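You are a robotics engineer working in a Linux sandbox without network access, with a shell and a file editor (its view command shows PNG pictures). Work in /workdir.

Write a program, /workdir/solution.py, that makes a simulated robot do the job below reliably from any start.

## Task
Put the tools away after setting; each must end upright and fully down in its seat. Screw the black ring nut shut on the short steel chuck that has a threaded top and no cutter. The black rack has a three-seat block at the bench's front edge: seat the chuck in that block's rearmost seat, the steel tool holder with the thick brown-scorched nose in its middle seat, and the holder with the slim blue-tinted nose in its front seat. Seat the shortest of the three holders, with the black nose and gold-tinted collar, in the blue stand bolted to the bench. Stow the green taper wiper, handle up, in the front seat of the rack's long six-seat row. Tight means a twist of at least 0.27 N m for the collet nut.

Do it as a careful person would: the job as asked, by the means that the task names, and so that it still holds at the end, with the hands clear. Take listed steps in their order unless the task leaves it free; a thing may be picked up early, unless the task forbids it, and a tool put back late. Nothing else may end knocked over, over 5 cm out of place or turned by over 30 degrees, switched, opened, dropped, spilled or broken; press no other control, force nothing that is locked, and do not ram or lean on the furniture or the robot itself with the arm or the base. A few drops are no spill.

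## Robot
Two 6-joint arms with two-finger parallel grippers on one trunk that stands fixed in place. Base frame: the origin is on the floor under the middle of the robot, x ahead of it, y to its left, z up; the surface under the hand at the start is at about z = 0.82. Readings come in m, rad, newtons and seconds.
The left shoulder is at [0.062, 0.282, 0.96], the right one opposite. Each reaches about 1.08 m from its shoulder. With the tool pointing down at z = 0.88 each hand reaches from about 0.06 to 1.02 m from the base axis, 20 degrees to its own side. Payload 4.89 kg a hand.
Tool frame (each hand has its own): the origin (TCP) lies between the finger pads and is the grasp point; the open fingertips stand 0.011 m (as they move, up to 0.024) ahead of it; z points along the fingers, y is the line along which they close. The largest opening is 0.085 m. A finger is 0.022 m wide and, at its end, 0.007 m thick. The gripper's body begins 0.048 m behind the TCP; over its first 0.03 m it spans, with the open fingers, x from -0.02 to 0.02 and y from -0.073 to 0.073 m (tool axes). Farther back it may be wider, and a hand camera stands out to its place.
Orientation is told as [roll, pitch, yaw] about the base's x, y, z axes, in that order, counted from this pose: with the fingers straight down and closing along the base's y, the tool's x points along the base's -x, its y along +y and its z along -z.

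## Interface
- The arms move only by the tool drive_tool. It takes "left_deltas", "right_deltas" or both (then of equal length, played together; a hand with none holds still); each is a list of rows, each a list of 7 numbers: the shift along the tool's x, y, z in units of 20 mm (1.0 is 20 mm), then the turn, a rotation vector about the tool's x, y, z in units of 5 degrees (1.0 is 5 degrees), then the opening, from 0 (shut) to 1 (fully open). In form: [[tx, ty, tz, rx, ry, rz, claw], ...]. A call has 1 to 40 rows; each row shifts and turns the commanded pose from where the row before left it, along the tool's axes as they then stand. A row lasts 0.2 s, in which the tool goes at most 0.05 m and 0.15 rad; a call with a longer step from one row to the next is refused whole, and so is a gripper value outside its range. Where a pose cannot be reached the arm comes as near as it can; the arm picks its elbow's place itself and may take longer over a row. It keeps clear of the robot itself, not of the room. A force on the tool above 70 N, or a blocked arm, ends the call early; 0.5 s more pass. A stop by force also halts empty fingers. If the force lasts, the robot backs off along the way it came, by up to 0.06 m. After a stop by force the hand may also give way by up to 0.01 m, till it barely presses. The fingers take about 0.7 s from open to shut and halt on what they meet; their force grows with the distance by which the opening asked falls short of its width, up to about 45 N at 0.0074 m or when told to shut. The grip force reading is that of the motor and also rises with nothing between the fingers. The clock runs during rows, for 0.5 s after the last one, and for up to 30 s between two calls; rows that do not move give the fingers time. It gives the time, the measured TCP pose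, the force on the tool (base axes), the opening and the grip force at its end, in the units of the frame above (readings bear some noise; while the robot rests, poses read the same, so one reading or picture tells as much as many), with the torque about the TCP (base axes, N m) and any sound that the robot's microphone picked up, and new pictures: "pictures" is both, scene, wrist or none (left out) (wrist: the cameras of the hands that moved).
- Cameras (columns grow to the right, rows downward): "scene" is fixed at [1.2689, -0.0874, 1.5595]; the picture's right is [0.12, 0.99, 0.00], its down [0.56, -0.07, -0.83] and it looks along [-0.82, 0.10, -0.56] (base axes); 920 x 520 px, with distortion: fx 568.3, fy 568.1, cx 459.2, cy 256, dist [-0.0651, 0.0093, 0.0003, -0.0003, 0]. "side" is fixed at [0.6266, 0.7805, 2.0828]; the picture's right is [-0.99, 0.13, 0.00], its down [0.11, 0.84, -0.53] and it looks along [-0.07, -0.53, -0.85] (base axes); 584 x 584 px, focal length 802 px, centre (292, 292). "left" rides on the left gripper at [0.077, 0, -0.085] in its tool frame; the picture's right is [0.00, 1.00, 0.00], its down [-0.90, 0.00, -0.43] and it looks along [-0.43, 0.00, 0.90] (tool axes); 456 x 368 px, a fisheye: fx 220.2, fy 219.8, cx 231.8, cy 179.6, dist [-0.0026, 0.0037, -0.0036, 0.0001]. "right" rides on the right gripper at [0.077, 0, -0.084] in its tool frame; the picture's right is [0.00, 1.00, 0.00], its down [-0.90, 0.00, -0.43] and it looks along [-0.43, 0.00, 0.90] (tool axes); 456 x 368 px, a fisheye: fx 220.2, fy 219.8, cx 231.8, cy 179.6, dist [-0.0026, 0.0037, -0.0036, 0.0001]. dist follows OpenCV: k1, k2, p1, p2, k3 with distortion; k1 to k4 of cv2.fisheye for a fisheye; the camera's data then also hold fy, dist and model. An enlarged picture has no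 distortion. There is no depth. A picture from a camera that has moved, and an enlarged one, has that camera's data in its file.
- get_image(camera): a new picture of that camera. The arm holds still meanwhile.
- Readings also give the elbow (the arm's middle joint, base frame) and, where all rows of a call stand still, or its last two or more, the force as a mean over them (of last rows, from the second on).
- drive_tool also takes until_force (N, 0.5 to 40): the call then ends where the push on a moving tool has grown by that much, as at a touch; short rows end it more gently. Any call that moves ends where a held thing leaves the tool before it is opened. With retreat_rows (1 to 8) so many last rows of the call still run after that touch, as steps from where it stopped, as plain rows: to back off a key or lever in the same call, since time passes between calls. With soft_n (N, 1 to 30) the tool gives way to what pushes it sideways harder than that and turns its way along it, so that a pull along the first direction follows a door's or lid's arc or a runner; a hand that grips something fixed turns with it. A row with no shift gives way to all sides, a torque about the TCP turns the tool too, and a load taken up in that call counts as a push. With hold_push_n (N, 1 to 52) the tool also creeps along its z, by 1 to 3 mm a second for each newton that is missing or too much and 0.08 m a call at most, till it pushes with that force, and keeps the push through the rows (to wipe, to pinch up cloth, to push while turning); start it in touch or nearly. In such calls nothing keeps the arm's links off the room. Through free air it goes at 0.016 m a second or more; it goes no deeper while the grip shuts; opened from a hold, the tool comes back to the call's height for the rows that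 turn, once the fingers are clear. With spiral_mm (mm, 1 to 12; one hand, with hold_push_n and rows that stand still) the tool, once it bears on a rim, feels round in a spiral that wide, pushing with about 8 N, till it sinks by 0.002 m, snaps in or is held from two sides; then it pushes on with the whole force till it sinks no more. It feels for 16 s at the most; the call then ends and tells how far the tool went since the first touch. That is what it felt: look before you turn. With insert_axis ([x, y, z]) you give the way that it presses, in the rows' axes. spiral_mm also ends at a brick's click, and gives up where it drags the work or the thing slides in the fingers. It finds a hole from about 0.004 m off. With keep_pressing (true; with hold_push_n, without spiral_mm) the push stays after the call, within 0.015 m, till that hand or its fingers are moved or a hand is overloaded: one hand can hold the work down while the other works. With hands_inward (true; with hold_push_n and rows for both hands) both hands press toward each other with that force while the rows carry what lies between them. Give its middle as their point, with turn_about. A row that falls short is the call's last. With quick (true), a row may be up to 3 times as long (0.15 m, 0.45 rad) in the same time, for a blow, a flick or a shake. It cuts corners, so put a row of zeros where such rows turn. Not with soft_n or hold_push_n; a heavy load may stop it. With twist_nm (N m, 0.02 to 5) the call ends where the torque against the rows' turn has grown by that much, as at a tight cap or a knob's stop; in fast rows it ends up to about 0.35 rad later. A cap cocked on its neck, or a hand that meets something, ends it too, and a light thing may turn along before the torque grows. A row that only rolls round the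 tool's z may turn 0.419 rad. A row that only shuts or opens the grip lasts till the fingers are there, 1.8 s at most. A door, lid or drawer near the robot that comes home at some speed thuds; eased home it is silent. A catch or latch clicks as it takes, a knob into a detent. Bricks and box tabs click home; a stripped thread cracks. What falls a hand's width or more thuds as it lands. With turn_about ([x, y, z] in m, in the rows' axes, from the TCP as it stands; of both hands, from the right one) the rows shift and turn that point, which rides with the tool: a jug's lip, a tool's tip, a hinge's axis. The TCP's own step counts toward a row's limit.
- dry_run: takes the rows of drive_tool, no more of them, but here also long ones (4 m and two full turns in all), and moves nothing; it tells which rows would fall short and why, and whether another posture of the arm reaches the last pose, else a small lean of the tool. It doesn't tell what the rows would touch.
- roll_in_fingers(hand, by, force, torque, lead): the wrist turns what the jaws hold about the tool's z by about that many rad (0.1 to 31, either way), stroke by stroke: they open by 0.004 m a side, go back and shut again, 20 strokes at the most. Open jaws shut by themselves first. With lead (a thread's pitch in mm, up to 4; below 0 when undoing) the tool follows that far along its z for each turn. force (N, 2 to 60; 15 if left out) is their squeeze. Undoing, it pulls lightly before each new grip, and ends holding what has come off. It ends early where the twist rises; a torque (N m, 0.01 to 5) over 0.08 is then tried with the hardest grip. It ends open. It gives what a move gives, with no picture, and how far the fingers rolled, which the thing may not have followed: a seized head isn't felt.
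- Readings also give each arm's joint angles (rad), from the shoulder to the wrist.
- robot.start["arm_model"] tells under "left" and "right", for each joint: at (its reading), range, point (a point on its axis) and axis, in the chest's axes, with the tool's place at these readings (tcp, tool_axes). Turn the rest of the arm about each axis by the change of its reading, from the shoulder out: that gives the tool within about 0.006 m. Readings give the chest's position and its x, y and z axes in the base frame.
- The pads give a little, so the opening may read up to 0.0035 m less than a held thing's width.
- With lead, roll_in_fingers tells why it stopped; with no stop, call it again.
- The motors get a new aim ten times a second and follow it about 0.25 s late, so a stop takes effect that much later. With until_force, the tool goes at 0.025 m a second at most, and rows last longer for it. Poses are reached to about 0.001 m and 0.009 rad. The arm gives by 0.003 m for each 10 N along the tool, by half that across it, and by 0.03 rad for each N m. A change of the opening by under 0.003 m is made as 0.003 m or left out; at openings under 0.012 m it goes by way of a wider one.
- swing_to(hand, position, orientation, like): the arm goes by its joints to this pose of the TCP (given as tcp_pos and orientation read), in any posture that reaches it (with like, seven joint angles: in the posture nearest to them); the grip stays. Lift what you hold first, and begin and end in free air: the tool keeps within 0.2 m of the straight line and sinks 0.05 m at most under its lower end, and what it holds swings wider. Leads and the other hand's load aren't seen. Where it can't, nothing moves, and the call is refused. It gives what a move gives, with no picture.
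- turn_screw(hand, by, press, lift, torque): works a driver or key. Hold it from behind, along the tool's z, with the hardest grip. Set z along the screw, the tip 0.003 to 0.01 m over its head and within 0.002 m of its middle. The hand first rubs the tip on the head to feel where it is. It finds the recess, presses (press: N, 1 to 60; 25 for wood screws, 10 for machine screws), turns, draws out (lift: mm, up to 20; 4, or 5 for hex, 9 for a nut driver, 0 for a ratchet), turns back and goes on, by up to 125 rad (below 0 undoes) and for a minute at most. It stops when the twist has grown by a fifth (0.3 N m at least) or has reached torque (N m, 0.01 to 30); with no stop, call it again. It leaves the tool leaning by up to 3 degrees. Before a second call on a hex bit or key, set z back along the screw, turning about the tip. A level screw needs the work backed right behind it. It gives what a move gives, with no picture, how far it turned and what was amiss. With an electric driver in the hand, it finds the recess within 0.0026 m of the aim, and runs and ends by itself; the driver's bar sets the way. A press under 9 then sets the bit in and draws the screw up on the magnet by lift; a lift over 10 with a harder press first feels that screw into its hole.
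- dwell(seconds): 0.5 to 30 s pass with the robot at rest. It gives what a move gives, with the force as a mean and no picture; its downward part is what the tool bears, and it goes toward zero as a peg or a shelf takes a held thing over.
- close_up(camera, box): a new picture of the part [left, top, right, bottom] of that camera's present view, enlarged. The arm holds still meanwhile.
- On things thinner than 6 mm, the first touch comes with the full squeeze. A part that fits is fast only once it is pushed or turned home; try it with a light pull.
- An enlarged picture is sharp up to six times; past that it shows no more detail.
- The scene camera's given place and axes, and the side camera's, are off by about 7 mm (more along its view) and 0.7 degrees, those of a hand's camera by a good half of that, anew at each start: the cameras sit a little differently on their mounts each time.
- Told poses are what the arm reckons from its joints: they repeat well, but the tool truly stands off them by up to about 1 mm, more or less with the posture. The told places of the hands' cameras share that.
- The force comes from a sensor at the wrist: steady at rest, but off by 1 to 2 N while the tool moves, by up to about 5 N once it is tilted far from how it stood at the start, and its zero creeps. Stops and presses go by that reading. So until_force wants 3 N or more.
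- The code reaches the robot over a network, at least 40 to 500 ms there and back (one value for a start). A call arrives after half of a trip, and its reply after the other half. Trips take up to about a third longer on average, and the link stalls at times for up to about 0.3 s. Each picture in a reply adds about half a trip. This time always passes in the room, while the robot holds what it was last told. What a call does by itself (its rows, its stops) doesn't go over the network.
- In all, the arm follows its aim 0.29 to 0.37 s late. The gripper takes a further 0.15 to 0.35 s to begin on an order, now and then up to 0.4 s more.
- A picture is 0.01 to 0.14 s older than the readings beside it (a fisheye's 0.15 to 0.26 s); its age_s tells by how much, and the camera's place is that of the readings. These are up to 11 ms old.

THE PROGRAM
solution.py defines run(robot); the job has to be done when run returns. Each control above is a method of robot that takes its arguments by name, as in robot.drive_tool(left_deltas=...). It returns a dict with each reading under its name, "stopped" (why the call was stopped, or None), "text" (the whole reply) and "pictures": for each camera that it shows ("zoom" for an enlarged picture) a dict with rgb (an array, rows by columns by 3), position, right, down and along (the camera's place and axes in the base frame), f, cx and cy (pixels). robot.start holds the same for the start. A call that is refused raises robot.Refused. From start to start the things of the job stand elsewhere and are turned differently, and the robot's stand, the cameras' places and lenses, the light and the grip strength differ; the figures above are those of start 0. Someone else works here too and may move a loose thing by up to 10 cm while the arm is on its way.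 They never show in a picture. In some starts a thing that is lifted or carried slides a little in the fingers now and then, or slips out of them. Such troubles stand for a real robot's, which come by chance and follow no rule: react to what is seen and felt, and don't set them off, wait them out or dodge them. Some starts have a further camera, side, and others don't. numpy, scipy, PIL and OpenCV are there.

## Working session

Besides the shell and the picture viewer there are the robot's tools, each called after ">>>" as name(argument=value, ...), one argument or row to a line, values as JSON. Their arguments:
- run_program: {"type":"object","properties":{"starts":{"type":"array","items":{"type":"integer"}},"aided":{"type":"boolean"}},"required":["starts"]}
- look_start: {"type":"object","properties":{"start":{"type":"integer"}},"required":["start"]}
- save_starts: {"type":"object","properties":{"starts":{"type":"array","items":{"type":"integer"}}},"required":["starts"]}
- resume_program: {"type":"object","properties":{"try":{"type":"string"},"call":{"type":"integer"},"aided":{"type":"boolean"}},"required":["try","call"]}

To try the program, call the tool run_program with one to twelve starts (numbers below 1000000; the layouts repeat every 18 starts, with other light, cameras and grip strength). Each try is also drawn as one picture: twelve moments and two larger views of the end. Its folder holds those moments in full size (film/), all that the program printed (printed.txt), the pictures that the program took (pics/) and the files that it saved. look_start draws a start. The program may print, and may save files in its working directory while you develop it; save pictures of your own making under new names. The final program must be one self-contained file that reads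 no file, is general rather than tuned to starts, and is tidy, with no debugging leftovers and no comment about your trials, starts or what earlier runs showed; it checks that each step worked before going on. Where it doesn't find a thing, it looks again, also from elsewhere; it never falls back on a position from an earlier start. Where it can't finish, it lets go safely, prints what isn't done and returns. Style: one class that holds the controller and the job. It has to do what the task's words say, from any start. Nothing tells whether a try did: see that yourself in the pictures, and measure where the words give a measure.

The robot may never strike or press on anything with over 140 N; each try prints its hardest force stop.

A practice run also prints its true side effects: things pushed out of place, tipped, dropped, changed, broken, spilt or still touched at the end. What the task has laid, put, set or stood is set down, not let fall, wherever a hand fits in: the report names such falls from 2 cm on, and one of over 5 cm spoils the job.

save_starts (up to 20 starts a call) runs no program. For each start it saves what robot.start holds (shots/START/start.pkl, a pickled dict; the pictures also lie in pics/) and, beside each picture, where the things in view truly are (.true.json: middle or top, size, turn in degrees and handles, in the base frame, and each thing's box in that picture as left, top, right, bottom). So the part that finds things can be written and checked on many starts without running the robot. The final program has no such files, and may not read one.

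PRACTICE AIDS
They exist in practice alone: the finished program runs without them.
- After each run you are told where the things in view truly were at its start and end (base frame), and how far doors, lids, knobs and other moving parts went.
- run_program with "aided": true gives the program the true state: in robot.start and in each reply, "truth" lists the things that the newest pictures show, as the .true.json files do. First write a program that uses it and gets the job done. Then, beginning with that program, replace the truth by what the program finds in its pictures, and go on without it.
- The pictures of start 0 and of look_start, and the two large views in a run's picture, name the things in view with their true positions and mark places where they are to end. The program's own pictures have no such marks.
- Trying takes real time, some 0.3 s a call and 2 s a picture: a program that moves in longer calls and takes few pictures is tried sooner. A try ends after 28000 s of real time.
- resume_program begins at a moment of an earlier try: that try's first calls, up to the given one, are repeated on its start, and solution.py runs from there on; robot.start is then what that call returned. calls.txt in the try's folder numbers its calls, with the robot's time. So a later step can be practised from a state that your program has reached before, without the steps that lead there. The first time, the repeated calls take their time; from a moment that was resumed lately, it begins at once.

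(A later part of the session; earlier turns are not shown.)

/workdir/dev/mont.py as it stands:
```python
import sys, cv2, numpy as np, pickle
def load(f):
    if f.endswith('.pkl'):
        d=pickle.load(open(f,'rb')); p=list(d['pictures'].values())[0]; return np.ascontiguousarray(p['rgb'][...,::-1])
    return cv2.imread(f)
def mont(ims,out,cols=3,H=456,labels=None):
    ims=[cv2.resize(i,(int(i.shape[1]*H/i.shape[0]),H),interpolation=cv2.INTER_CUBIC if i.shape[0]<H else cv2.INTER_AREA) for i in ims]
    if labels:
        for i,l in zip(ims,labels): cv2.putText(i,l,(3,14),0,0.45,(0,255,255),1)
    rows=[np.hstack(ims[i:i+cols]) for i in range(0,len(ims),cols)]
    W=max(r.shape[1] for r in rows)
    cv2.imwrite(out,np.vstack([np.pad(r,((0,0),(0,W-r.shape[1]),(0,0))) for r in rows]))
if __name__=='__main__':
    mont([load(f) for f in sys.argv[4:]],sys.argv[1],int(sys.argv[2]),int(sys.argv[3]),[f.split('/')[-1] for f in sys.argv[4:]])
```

View /workdir/tmp/m.png

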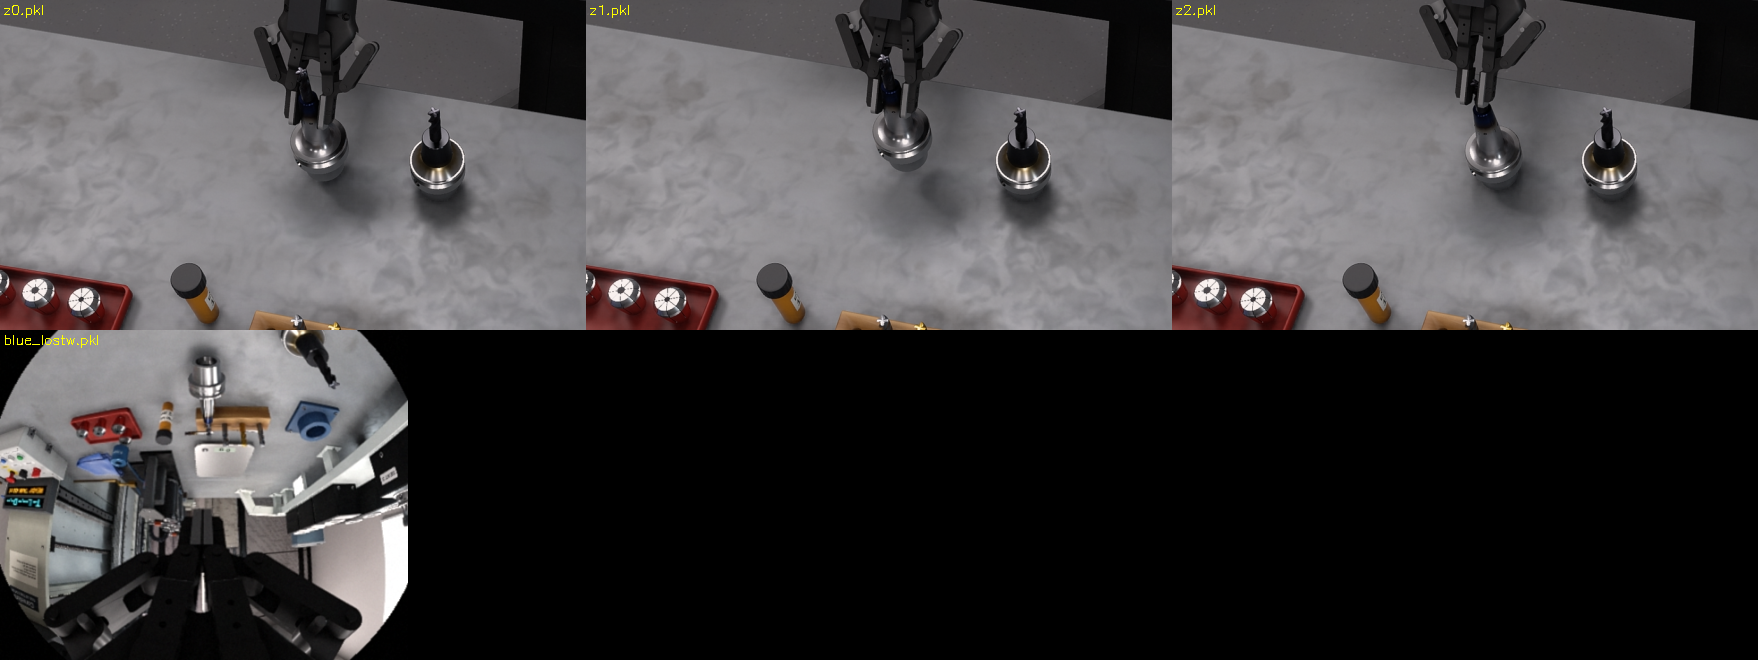

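```bash
cd /workdir; cat > tmp/inhand.py <<'E'
import sys,glob,os; sys.path.insert(0,'dev')
from base import *
K={'brown':0.174,'blue':0.185,'black':0.154,'chuck':0.098,'wiper':0.107}
for f in sorted(glob.glob('runs/006*/*_over.pkl')):
    d=pickle.load(open(f,'rb')); n=os.path.basename(f).split('_')[0]; h=list(d['pictures'])[0]; l=d['_last']
    for t in d['truth']:
        if max(t['size'])==K[n] and 'centre' in t: print(f[9:15],n,np.round((np.array(t['centre'])-l[h+'_tcp_pos'])*1000,0),'foot',round((t['foot_top_z'][0]-l[h+'_tcp_pos'][2])*1000),'tilt',t['tilt'],l[h+'_finger_gap'],l[h+'_grasp_force'])
E
python3 tmp/inhand.py; grep -B3 -A12 'CARRY chuck' runs/006_start4/printed.txt | cut -c1-170| sed 's/, /,/g'; python3 dev/mont.py tmp/m.png 4 368 runs/006_start4/{chuck,brown,black,wiper}_over.pkl runs/006_start3/{chuck,brown,blue,black}_over.pkl
```

```text
start1 black [  2.   1. -13.] foot -91 tilt 1 0.0344 33.7
start1 brown [  2.   2. -18.] foot -105 tilt 0 0.0323 34.0
start1 chuck [  1.   0. -52.] foot -101 tilt 0 0.0483 33.8
start1 wiper [ -1.  -0. -39.] foot -93 tilt 0 0.0333 34.3
start2 wiper [ -1.   1. -39.] foot -93 tilt 0 0.0333 21.9
start3 black [  2.   2. -13.] foot -91 tilt 1 0.0346 30.9
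start3 blue [  2.   3. -31.] foot -124 tilt 2 0.0253 30.4
start3 brown [  2.   2. -19.] foot -108 tilt 3 0.0323 31.0
start3 chuck [  1.  -0. -52.] foot -101 tilt 0 0.0493 30.6
start3 wiper [  0.   1. -39.] foot -93 tilt 1 0.0333 31.0
start4 black [  2.   1. -13.] foot -90 tilt 0 0.0335 36.9
start4 brown [  2.   2. -20.] foot -107 tilt 1 0.0321 36.0
start4 chuck [  1.   0. -52.] foot -102 tilt 1 0.0489 36.0
start4 wiper [  3.   1. -40.] foot -95 tilt 2 0.0327 36.3
start5 black [  2.   2. -12.] foot -90 tilt 1 0.0346 42.3
start5 blue [  2.   3. -30.] foot -124 tilt 2 0.0253 43.6
start5 brown [  1.   2. -18.] foot -106 tilt 2 0.032 43.3
start5 chuck [ -1.   0. -52.] foot -101 tilt 0 0.0496 43.4
start5 wiper [  0.   1. -39.] foot -92 tilt 0 0.0333 44.0
start6 black [ 133. -125. -106.] foot -156 tilt 84 0.0 16.5
start6 blue [  2.   3. -31.] foot -127 tilt 5 0.0248 21.1
start6 brown [ -2.  -1. -30.] foot -119 tilt 3 0.0292 20.6
start6 chuck [ -0.   0. -53.] foot -102 tilt 0 0.0499 20.5
move l t 106.1 [0.771,0.0703,0.9337] [ 1.   0.3 -0.3] [0.005,0.002,0.695] F [-0.4,-0.7,0.5] T [0.11,-0.05,0.01] gap 0.064 0.0  
move l t 107.1 [0.7699,0.07,0.9338] [-0.1  0.  -0.2] [-0.002,0.003,0.704] F [-0.2,-0.1,0.2] T [0.01,-0.03,0.0] gap 0.064 0.0  
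grip l t 109.4 [0.7698,0.0702,0.934]  [-0.002,0.003,0.704] F [0.0,-0.6,-0.1] T [0.09,-0.04,0.0] gap 0.0489 36.9  
CARRY chuck
move l t 110.5 [0.7697,0.0702,0.9543] [-0.1  0.   0.3] [-0.002,0.005,0.704] F [0.1,-0.7,-10.4] T [0.1,0.03,-0.01] gap 0.0489 36.3  
move l t 112.5 [0.7686,0.0694,1.1783] [-1.2 -0.8 -1.7] [-0.012,-0.004,0.703] F [-0.5,0.0,-11.1] T [-0.01,-0.06,-0.01] gap 0.0489 35.6  
move l t 114.5 [0.7043,0.2674,1.183] [0.3 0.4 3. ] [0.003,0.009,-0.002] F [-0.3,-0.7,-11.1] T [0.13,-0.04,0.0] gap 0.0489 35.7  
move l t 115.5 [0.7041,0.2666,1.1485] [ 0.1 -0.4 -0.5] [0.0,0.002,-0.002] F [-0.1,-0.8,-10.9] T [0.12,-0.03,0.0] gap 0.0489 36.0  
     T collet chuck [0.705,0.267,1.096] [0.063,0.063,0.098] -134.0 1 [1.047,1.146]
     T collet nut [0.705,0.267,1.142] [0.05,0.05,0.022] -132.0 1 [1.13,1.153]
move l t 117.4 [0.7037,0.2664,1.1406] [-0.3 -0.6 46.6] [0.002,-0.004,0.0] F [-0.7,0.3,-7.0] T [0.17,0.12,0.01] gap 0.0489 35.7 stopped in row 6 (left hand): the f
grip l t 118.8 [0.7039,0.2663,1.1407]  [0.003,-0.002,0.0] F [0.0,-0.6,-0.3] T [0.09,0.0,-0.01] gap 0.068 0.1  
move l t 120.1 [0.7038,0.2662,1.2301] [ 0.1  0.2 -0.6] [0.003,-0.004,0.0] F [0.2,-0.2,-0.7] T [0.04,0.02,0.0] gap 0.068 0.0  
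move l t 123.1 [0.3999,0.5191,1.3317] [-0.1 -0.9  1.7] [0.002,0.003,0.0] F [-0.1,0.1,-0.4] T [0.01,0.0,-0.01] gap 0.068 0.0  
move r t 125.3 [0.4281,-0.4189,1.0643] [-0.5  0.1 -0.1] [0.001,-0.785,-0.002] F [-0.1,-1.2,0.0] T [0.07,0.09,0.11] gap 0.068 0.0  
move r t 126.9 [0.5136,-0.419,0.9792] [ 0.2  0.  -0.4] [0.0,-0.785,0.0] F [0.0,-0.6,0.1] T [0.03,0.11,0.05] gap 0.0683 0.1  
```

View /workdir/tmp/m.png

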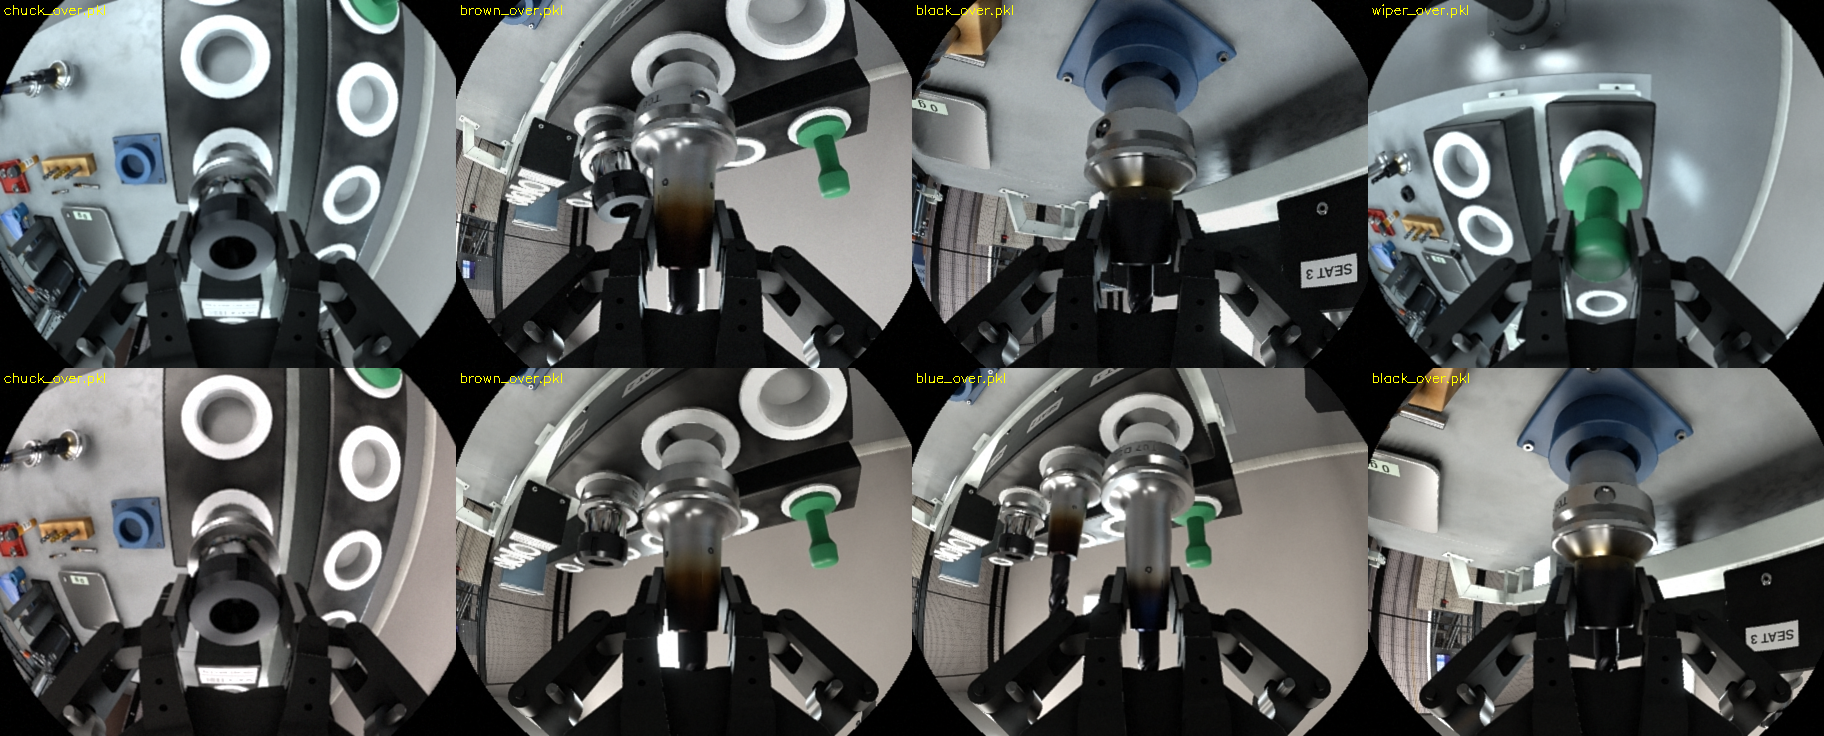

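```bash
cd /workdir; ls; ls dev tmp runs; cat dev/base.py; cat dev/e5.py
```

```text
dev
pics
runs
shots
solution.py
start0
tmp
dev:
base.py
e1.py
e2.py
e3.py
e4.py
e5.py
e6.py
mont.py

runs:
002_start0
003_start0
004_start0
005_start0
006_start1
006_start2
006_start3
006_start4
006_start5
006_start6
007_start1

tmp:
inhand.py
m.png
m2.png
ov.py
rect.py
scene0.png
scene1.png
scene2.png
import numpy as np, cv2, pickle, time
from scipy.spatial.transform import Rotation as Rot
DOWN=np.diag([-1.,1.,-1.])
def ori(rpy): return Rot.from_euler('xyz',rpy).as_matrix()@DOWN
def rpy_of(R): return Rot.from_matrix(R@DOWN).as_euler('xyz')
def tool(yaw=0,tilt=0):
    return (Rot.from_euler('z',yaw,degrees=True)*Rot.from_euler('y',-tilt,degrees=True)).as_matrix()@DOWN
class Dev:
    def __init__(s,robot):
        s.r=robot; s.last=robot.start; s.claw={'left':1.,'right':1.}; s.n=0
    def pose(s,h): return np.array(s.last[h+'_tcp_pos']), ori(s.last[h+'_orientation'])
    def rows(s,h,p,R=None,step=0.04,turn=0.13):
        p0,R0=s.pose(h); R=R0 if R is None else R; p=np.array(p,float)
        rv=Rot.from_matrix(R0.T@R).as_rotvec()
        n=int(max(1,np.ceil(np.linalg.norm(p-p0)/step),np.ceil(np.linalg.norm(rv)/turn)))
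        out=[]
        for i in range(n):
            Ri=R0@Rot.from_rotvec(rv*i/n).as_matrix()
            out.append([*map(float,Ri.T@(p-p0)/n/0.02),*map(float,np.degrees(rv/n)/5),s.claw[h]])
        return out
    def drive(s,h,rows,**k):
        for i in range(0,len(rows),40):
            s.last=s.r.drive_tool(**{h+'_deltas':rows[i:i+40]},**k)
        return s.last
    def move(s,h,p,R=None,step=0.04,turn=0.13,**k):
        s.drive(h,s.rows(h,p,R,step,turn),**k); s.show(h,'move',p); return s.last
    def still(s,h,n=1,**k): return s.drive(h,[[0,0,0,0,0,0,s.claw[h]]]*n,**k)
    def grip(s,h,c,n=1):
        s.claw[h]=float(c); s.still(h,n); s.show(h,'grip')
    def show(s,h,tag,p=None):
        l=s.last
        print(tag,h,'t',l['clock'],'pos',l[h+'_tcp_pos'],'err',None if p is None else np.round((np.array(l[h+'_tcp_pos'])-p)*1000,1),'ori',l[h+'_orientation'],'F',l[h+'_contact_force'],'T',l[h+'_wrist_torque'],'gap',l[h+'_finger_gap'],'gf',l[h+'_grasp_force'],'stop',l['stopped'])
    def save(s,tag,rep):
        rep=dict(rep); rep['_last']={k:v for k,v in s.last.items() if k not in('pictures',)}
        pickle.dump(rep,open(f'{tag}.pkl','wb'))
    def pic(s,cam,tag):
        rep=s.r.get_image(camera=cam); s.save(tag,rep); return rep['pictures'][cam]
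    def zoom(s,cam,box,tag):
        rep=s.r.close_up(camera=cam,box=[int(round(b)) for b in box]); s.save(tag,rep); return rep['pictures']['zoom']
def project(c,P):
    P=np.asarray(P,float); M=np.array([c['right'],c['down'],c['along']]); q=(P-c['position'])@M.T
    x,y,z=q[...,0],q[...,1],q[...,2]; fy=c.get('fy',c['f'])
    if c.get('model')=='fisheye':
        r=np.hypot(x,y)+1e-12; t=np.arctan2(r,z); k=c['dist']; d=t*(1+k[0]*t**2+k[1]*t**4+k[2]*t**6+k[3]*t**8)
        u,v=x/r*d,y/r*d
    else:
        u,v=x/z,y/z
        if 'dist' in c:
            k1,k2,p1,p2,k3=c['dist']; r2=u*u+v*v; g=1+k1*r2+k2*r2**2+k3*r2**3
            u,v=u*g+2*p1*u*v+p2*(r2+2*u*u),v*g+p1*(r2+2*v*v)+2*p2*u*v
    return np.stack([c['cx']+c['f']*u,c['cy']+fy*v],-1)
KIND={0.174:'brown',0.185:'blue',0.154:'black'}
GRIP={'brown':0.103,'blue':0.120,'black':0.086}
class A(Dev):
    def see(s,cam,tag=None):
        rep=s.r.get_image(camera=cam)
        if tag: s.save(tag,rep)
        s.note(rep)
    def note(s,rep):
        for t in rep['truth']:
            n=t['name']
            if n=='tool holder': n=KIND.get(max(t['size']),'holder%s'%t['size'])
            old=s.T.get(n); s.T[n]=t
            if n in('brown','blue','black','collet nut','collet chuck','taper wiper') and old!=t or n.startswith('holder'): print('     T',n,t['centre'],t['size'],t['yaw'],t['tilt'],t['foot_top_z'])
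    def xy(s,n): t=s.T[n]; return np.array(t.get('centre',t.get('top'))[:2])
    def fine(s,h,p,R=None,**k):
        s.move(h,p,R,**k)
        for i in range(2):
            q,Q=s.pose(h)
            if np.linalg.norm(q-p)<0.001 and (R is None or Rot.from_matrix(Q.T@R).magnitude()<0.008): break
            s.move(h,p,R)
    def show(s,h,tag,p=None):
        l=s.last
        print(tag,h[0],'t',l['clock'],l[h+'_tcp_pos'],'' if p is None else np.round((np.array(l[h+'_tcp_pos'])-p)*1000,1),l[h+'_orientation'],'F',l[h+'_contact_force'],'T',l[h+'_wrist_torque'],'gap',l[h+'_finger_gap'],l[h+'_grasp_force'],l['stopped'] or '',[ (k,v) for k,v in l.items() if 'sound' in k or 'heard' in k] or '')
    def carry(s,h,name,dest,z0,z1,zfree,R1):
        p,R=s.pose(h)
        print('CARRY',name); g0=s.last[h+'_finger_gap']
        for q,Q in ((p+[0,0,0.02],None),([p[0],p[1],zfree],None),([*dest,zfree],R1)):
            s.move(h,q,Q)
            if s.last['stopped'] or abs(s.last[h+'_finger_gap']-g0)>0.004: break
        if s.last[h+'_finger_gap']<0.005 or s.last['stopped']:
            print('LOST',name,[l for l in s.last['text'].split('\n') if not l.startswith(('left_','right_','chest'))]); s.see(h,name+'_lostw'); s.see('scene',name+'_lost'); s.grip(h,0.8); s.move(h,[*s.pose(h)[0][:2],zfree]); return False
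        s.fine(h,np.array([*dest,z1+0.04]),R1); s.see(h,name+'_over')
        s.move(h,[*dest,z1-0.015],step=0.004,until_force=14)
        s.grip(h,0.8)
        p,R=s.pose(h); s.move(h,p-R[:,2]*0.09)
        return True
def run(robot):
    d=A(robot); d.T={}; d.note(robot.start)
    d.move('right',[0.35,-0.45,1.25],tool(0,0))
    h='left'; d.claw[h]=0.7
    for i in range(3):
        xy=d.xy('taper wiper')
        d.move(h,[*xy,1.2],tool(90,0)); d.move(h,[*xy,0.97],tool(90,0)); d.see(h)
        if np.linalg.norm(xy-d.xy('taper wiper'))<0.003: break
        print('MOVED'); d.move(h,[*xy,1.2])
    d.move(h,[*xy,0.912],until_force=8); d.grip(h,0)
    d.carry(h,'wiper',d.xy('rack seat 7'),0.912,0.912+0.188,1.2,tool(0,0))
    d.move(h,[0.55,0.1,1.25])
    h='left'; st=d.xy('assembly stand')
    nut=st+[-0.1,-0.22]
    d.move(h,[*nut,1.05],tool(130,0)); d.see(h); nut=d.xy('collet nut')
    d.claw[h]=0.75
    d.fine(h,np.array([*nut,0.90]),tool(130,0)); d.see(h)
    if np.linalg.norm(nut-d.xy('collet nut'))>0.003:
        print('MOVED'); nut=d.xy('collet nut'); d.move(h,[*d.pose(h)[0][:2],1.05]); d.move(h,[*nut,1.05]); d.move(h,[*nut,0.9])
    d.move(h,[*nut,0.843],until_force=8)
    d.grip(h,0)
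    print('CARRY nut')
    d.move(h,[*nut,0.87])
    d.move(h,[*nut,1.05])
    d.move(h,[*st,1.05],tool(120,0))
    if d.last[h+'_finger_gap']<0.03: print('LOST nut'); d.see('scene','nutlost'); return
    d.fine(h,np.array([*st,0.965]),tool(120,0)); d.see(h)
    d.move(h,[*st,0.935],step=0.002,until_force=5)
    for i in range(5):
        d.drive(h,[[0,0,0,0,0,4,0]]*14,hold_push_n=12,twist_nm=0.14); d.show(h,'stroke')
        stop=d.last['stopped']
        d.grip(h,0.75)
        d.move(h,[*st,0.938])
        n=int(round((2.6-d.last[h+'_joint angles'][6])/np.radians(20)))
        d.drive(h,[[0,0,0,0,0,-4,0.75]]*n); d.fine(h,np.array([*st,0.938]))
        d.grip(h,0)
        if stop: break
    d.grip(h,0.75); d.move(h,[*st,0.934],tool(40,0)); d.fine(h,np.array([*st,0.934]),tool(40,0)); d.grip(h,0)
    d.carry(h,'chuck',d.xy('rack seat 3'),0.934,0.934+0.175,1.18,tool(0,0))
    d.move(h,[0.40,0.52,1.33],tool(0,0))
    h='right'
    for name,seat in (('brown','rack seat 2'),('blue','rack seat 1'),('black','assembly stand')):
        R=tool(0,45); g=0.82+GRIP[name]
        d.claw[h]=0.8
        for i in range(3):
            xy=d.xy(name); p=np.array([*xy,g])
            d.move(h,p-R[:,2]*0.2,R)
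            d.move(h,p-R[:,2]*0.08,R); d.see(h,name+'_pre')
            if np.linalg.norm(xy-d.xy(name))<0.003: break
            print('MOVED'); d.move(h,p-R[:,2]*0.2,R)
        d.fine(h,p-R[:,2]*0.004,R,step=0.02); d.grip(h,0); pass
        dest=d.xy(seat); yaw=np.degrees(np.arctan2(dest[1]+0.42,dest[0]-0.06))
        if name=='black' and np.linalg.norm(d.xy('taper wiper')-dest+0.125*np.array([np.cos(np.radians(yaw)),np.sin(np.radians(yaw))]))<0.05: yaw=-10
        R1=tool(yaw,45)
        z1=GRIP[name]+(0.833 if name=='black' else 1.008)
        ok=d.carry(h,name,dest-R1[:2,2]*0.004,g,z1+0.003,GRIP[name]+(1.0 if name=='black' else 1.07),R1)
        p,R=d.pose(h); d.move(h,[p[0]-0.05,p[1]-0.15,1.2],tool(0,45))
    d.move(h,[0.35,-0.45,1.25],tool(0,0))
    d.see('scene')
```

```bash
cd /workdir; cat shots/0/pics/*scene*.true.json | head -c 5000; ls shots/0/pics; python -c "
import pickle
s=pickle.load(open('shots/0/start.pkl','rb'))
print(s.keys())
print(s['arm_model'])
for k,v in s['pictures'].items(): print(k,{a:(b if a!='rgb' else b.shape) for a,b in v.items()})
print(s['text'])
"
```

```text
{"time_s": 0.0, "things": [{"name": "collet chuck", "centre": [0.72, 0.12, 0.882], "size": [0.063, 0.063, 0.098], "yaw": -90.0, "tilt": 0, "foot_top_z": [0.833, 0.931], "box": [529, 391, 574, 449]}, {"name": "taper wiper", "centre": [0.467, 0.138, 0.873], "size": [0.06, 0.06, 0.107], "yaw": 21.0, "tilt": 0, "foot_top_z": [0.82, 0.927], "box": [508, 291, 540, 348]}, {"name": "rack seat 7", "top": [0.47, 0.455, 1.008], "size": [0.051, 0.051], "yaw": -90.0}, {"name": "rack seat 3", "top": [0.654, 0.317, 1.008], "size": [0.051, 0.051], "yaw": -90.0}, {"name": "tool holder", "centre": [0.523, -0.378, 0.907], "size": [0.063, 0.063, 0.174], "yaw": 161.0, "tilt": 0, "foot_top_z": [0.82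, 0.994], "box": [209, 306, 253, 397]}, {"name": "rack seat 2", "top": [0.549, 0.311, 1.008], "size": [0.051, 0.051], "yaw": -90.0}, {"name": "tool holder", "centre": [0.513, -0.161, 0.912], "size": [0.063, 0.063, 0.185], "yaw": 80.0, "tilt": 0, "foot_top_z": [0.82, 1.005], "box": [342, 287, 380, 382]}, {"name": "rack seat 1", "top": [0.462, 0.303, 1.008], "size": [0.051, 0.051], "yaw": -90.0}, {"name": "tool holder", "centre": [0.546, 0.008, 0.897], "size": [0.063, 0.063, 0.154], "yaw": 134.0, "tilt": 0, "foot_top_z": [0.82, 0.974], "box": [442, 306, 478, 385]}, {"name": "assembly stand", "top": [0.72, 0.12, 0.832], "size": [0.051, 0.051], "yaw": -90.0}]}000_left.json
000_left.png
000_left.true.json
000_right.json
000_right.png
000_right.true.json
000_scene.json
000_scene.png
000_scene.true.json
000_side.json
000_side.png
000_side.true.json
dict_keys(['stopped', 'text', 'clock', 'left_tcp_pos', 'left_orientation', 'left_contact_force', 'left_wrist_torque', 'left_finger_gap', 'left_grasp_force', 'left_joint angles', 'left_elbow', 'right_tcp_pos', 'right_orientation', 'right_contact_force', 'right_wrist_torque', 'right_finger_gap', 'right_grasp_force', 'right_joint angles', 'right_elbow', 'chest position', 'chest axes', 'pictures', 'arm_model'])
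{'left': {'at': [-0.01012, -0.30788, 0.0, 1.37305, 1.06552, 1.57062, -0.01117], 'range': [[-2.96706, 2.96706], [-1.65806, 1.95477], [0.0, 0.0], [0.03491, 2.86234], [-1.15192, 4.76475], [-2.96706, 2.96706], [-3.05433, 3.05433]], 'point': [[0.06, 0.42, 0.0], [0.0614, 0.282, 0.0], [0.0614, 0.282, 0.0], [-0.0687, 0.4117, 0.405], [0.2742, 0.4152, 0.5949], [0.2755, 0.2882, 0.5949], [0.3756, 0.2892, 0.4949]], 'axis': [[0.0, 0.0, -1.0], [-0.0102, 0.9999, 0.0], [0.0, 0.0, 0.0], [-0.0102, 0.9999, 0.0], [0.0102, -0.9999, 0.0], [0.9999, 0.0102, 0.0002], [-0.0002, 0.0001, 1.0]], 'slides': [False, False, False, False, False, False, False], 'tcp': [0.3756, 0.2892, 0.3528], 'tool_axes': [[-1.0, 0.001, -0.0002], [0.001, 1.0, -0.0001], [0.0002, -0.0001, -1.0]]}, 'right': {'at': [0.5332, -0.03857, 0.0, 1.25664, 1.21807, 1.5708, 0.53337], 'range': [[-2.96706, 2.96706], [-1.65806, 1.95477], [0.0, 0.0], [0.03491, 2.86234], [-1.15192, 4.76475], [-2.96706, 2.96706], [-3.05433, 3.05433]], 'point': [[0.06, -0.42, 0.0], [-0.0101, -0.3012, 0.0], [-0.0101, -0.3012, 0.0], [0.0423, -0.4223, 0.4247], [0.3591, -0.2353, 0.5601], [0.2946, -0.1259, 0.5601], [0.3807, -0.0751, 0.4601]], 'axis': [[0.0, 0.0, 1.0], [-0.5083, 0.8612, 0.0], [0.0, 0.0, 0.0], [-0.5083, 0.8612, 0.0], [0.5083, -0.8612, 0.0], [-0.8612, -0.5083, 0.0], [-0.0001, 0.0, -1.0]], 'slides': [False, False, False, False, False, False, False], 'tcp': [0.3807, -0.0751, 0.3181], 'tool_axes': [[-1.0, 0.0001, 0.0001], [0.0001, 1.0, 0.0], [-0.0001, 0.0, -1.0]]}}
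scene {'position': array([ 1.2689, -0.0874,  1.5595]), 'right': array([0.1234, 0.9924, 0.    ]), 'down': array([ 0.5552, -0.069 , -0.8288]), 'along': array([-0.8225,  0.1023, -0.5595]), 'f': 568.3, 'cx': 459.2, 'cy': 256.0, 'fy': 568.1, 'dist': array([-0.0651,  0.0093,  0.0003, -0.0003,  0.    ]), 'model': 'radial', 'age_s': 0.041, 'rgb': (520, 920, 3)}
right {'position': array([ 0.3035, -0.0762,  1.3625]), 'right': array([ 1.9e-03,  1.0e+00, -1.0e-04]), 'down': array([ 0.9025, -0.0017,  0.4307]), 'along': array([ 4.307e-01, -8.000e-04, -9.025e-01]), 'f': 220.2, 'cx': 231.8, 'cy': 179.6, 'fy': 219.8, 'dist': array([-0.0026,  0.0037, -0.0036,  0.0001]), 'model': 'fisheye', 'age_s': 0.218, 'rgb': (368, 456, 3)}
left {'position': array([0.2996, 0.2897, 1.3974]), 'right': array([ 2.6e-03,  1.0e+00, -1.0e-04]), 'down': array([ 0.9025, -0.0022,  0.4308]), 'along': array([ 0.4308, -0.0012, -0.9025]), 'f': 220.2, 'cx': 231.8, 'cy': 179.6, 'fy': 219.8, 'dist': array([-0.0026,  0.0037, -0.0036,  0.0001]), 'model': 'fisheye', 'age_s': 0.176, 'rgb': (368, 456, 3)}
side {'position': array([0.6266, 0.7805, 2.0828]), 'right': array([-0.9915,  0.1299,  0.    ]), 'down': array([ 0.1099,  0.8391, -0.5327]), 'along': array([-0.0692, -0.5282, -0.8463]), 'f': 802.3, 'cx': 292.0, 'cy': 292.0, 'age_s': 0.041, 'rgb': (584, 584, 3)}
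clock: 0.0
left_tcp_pos: [0.3755, 0.2889, 1.3128]
left_orientation: [0.0, 0.0, -0.002]
left_contact_force: [0.0, 0.0, 0.0]
left_wrist_torque: [0.0, 0.0, 0.0]
left_finger_gap: 0.0852
left_grasp_force: 0.1
left_joint angles: [-0.01, -0.307, 0.0, 1.374, 1.065, 1.571, -0.01]
left_elbow: [-0.0688, 0.4119, 1.3651]
right_tcp_pos: [0.3805, -0.0752, 1.278]
right_orientation: [0.0, 0.0, 0.0]
right_contact_force: [0.0, 0.0, 0.0]
right_wrist_torque: [0.0, 0.0, 0.0]
right_finger_gap: 0.0852
right_grasp_force: 0.1
right_joint angles: [0.534, -0.038, 0.0, 1.257, 1.218, 1.571, 0.534]
right_elbow: [0.042, -0.422, 1.3849]
chest position: [-0.0001, -0.0, 0.96]
chest axes: [[1.0, -0.0002, 0.0], [0.0002, 1.0, 0.0], [0.0, 0.0, 1.0]]
```

View /workdir/start0/pics/000_scene.png

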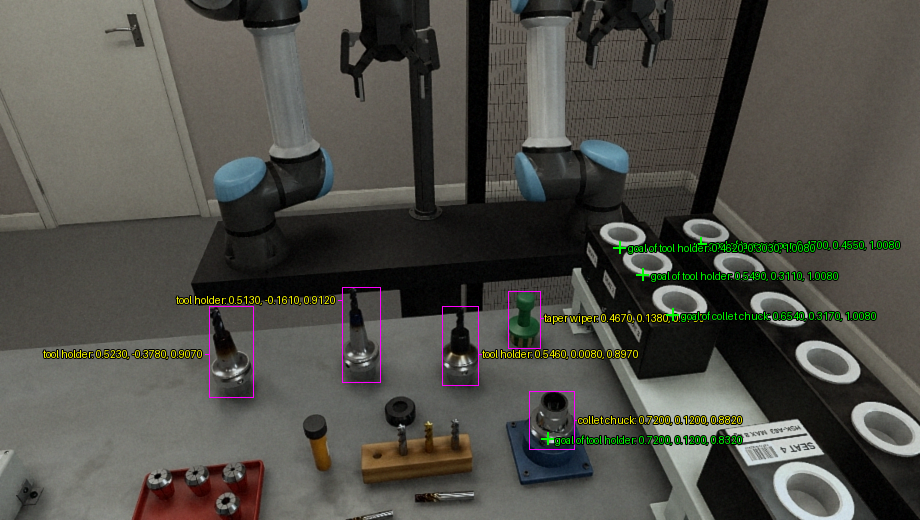

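```bash
cd /workdir; cat dev/mont.py; ls runs/002_start0 runs/006_start3; python - <<'E'
import pickle,cv2,numpy as np
ims=[]
for s in (0,3,7,11):
    st=pickle.load(open(f'shots/{s}/start.pkl','rb'))
    ims.append(np.hstack([st['pictures']['left']['rgb'],st['pictures']['right']['rgb']]))
im=np.vstack([np.hstack(ims[:2]),np.hstack(ims[2:])])
cv2.imwrite('tmp/m.png',im[...,::-1])
E
```

```text
import sys, cv2, numpy as np, pickle
def load(f):
    if f.endswith('.pkl'):
        d=pickle.load(open(f,'rb')); p=list(d['pictures'].values())[0]; return np.ascontiguousarray(p['rgb'][...,::-1])
    return cv2.imread(f)
def mont(ims,out,cols=3,H=456,labels=None):
    ims=[cv2.resize(i,(int(i.shape[1]*H/i.shape[0]),H),interpolation=cv2.INTER_CUBIC if i.shape[0]<H else cv2.INTER_AREA) for i in ims]
    if labels:
        for i,l in zip(ims,labels): cv2.putText(i,l,(3,14),0,0.45,(0,255,255),1)
    rows=[np.hstack(ims[i:i+cols]) for i in range(0,len(ims),cols)]
    W=max(r.shape[1] for r in rows)
    cv2.imwrite(out,np.vstack([np.pad(r,((0,0),(0,W-r.shape[1]),(0,0))) for r in rows]))
if __name__=='__main__':
    mont([load(f) for f in sys.argv[4:]],sys.argv[1],int(sys.argv[2]),int(sys.argv[3]),[f.split('/')[-1] for f in sys.argv[4:]])
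runs/002_start0:
a0.pkl
calls.txt
chuck.pkl
chuckz.pkl
film
film.png
h0.pkl
h0z.pkl
h1.pkl
h1z.pkl
h2.pkl
h2z.pkl
nut.pkl
nutz.pkl
pics
printed.txt
rack.pkl
rackz.pkl
s233.pkl
s362.pkl
s462.pkl
s525.pkl
s550.pkl
solution.py
wiper.pkl
wiperz.pkl

runs/006_start3:
black_over.pkl
black_pre.pkl
blue_over.pkl
blue_pre.pkl
brown_over.pkl
brown_pre.pkl
calls.txt
chuck_over.pkl
film
film.png
pics
printed.txt
solution.py
wiper_over.pkl
```

View /workdir/tmp/m.png

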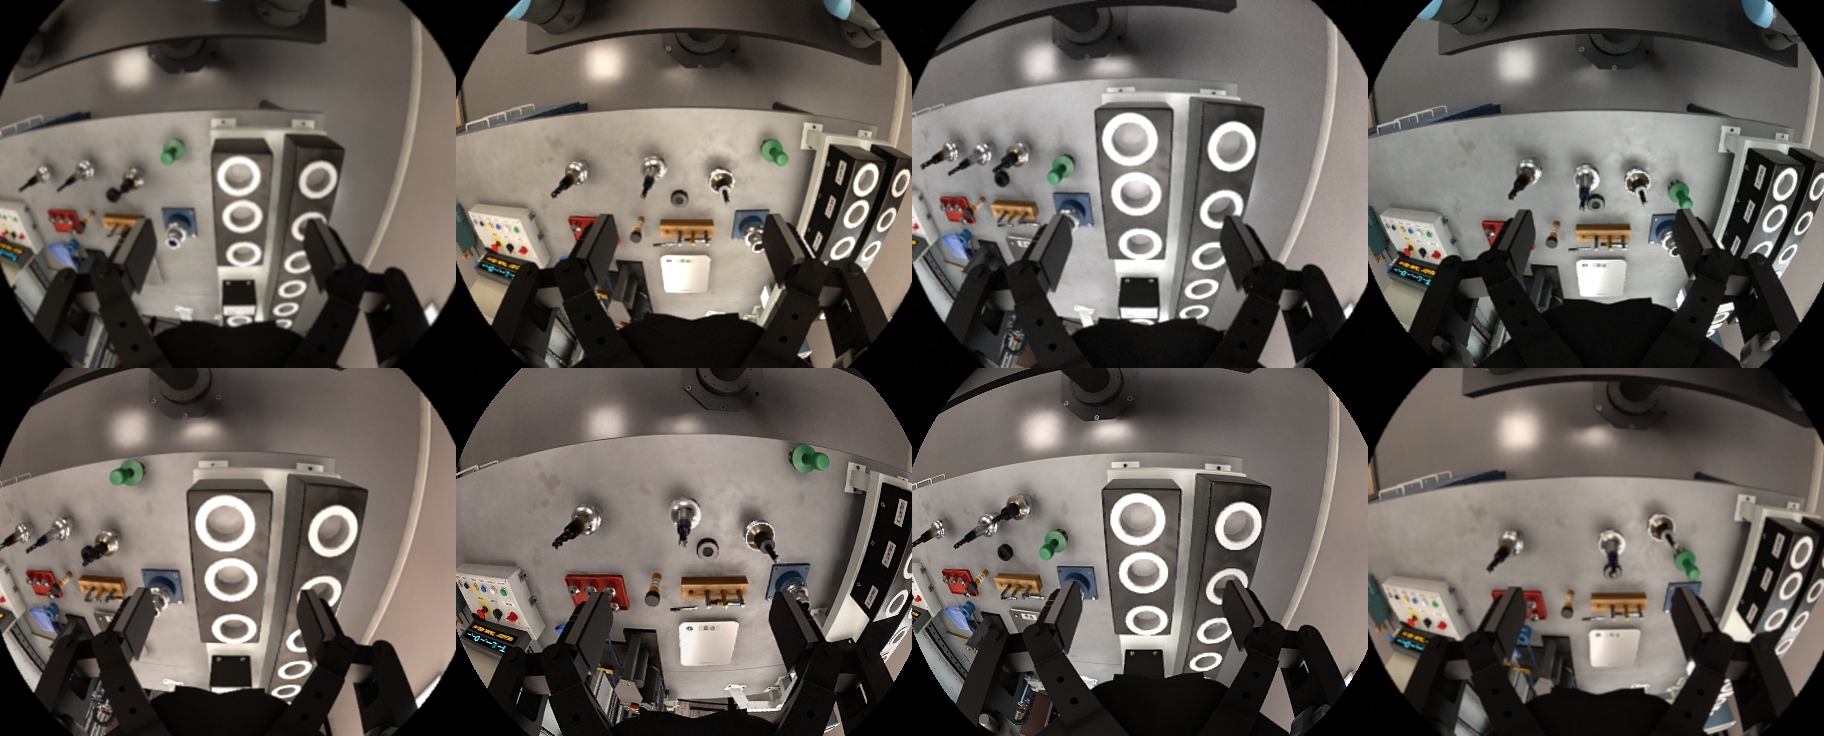

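```bash
cd /workdir; python dev/mont.py tmp/m.png 4 368 runs/002_start0/{h0z,h1z,h2z,nutz,chuckz,wiperz,rackz,rack}.pkl runs/006_start3/{brown_pre,blue_pre,black_pre,brown_over,blue_over,black_over,chuck_over,wiper_over}.pkl
```

```text
(no output)
```

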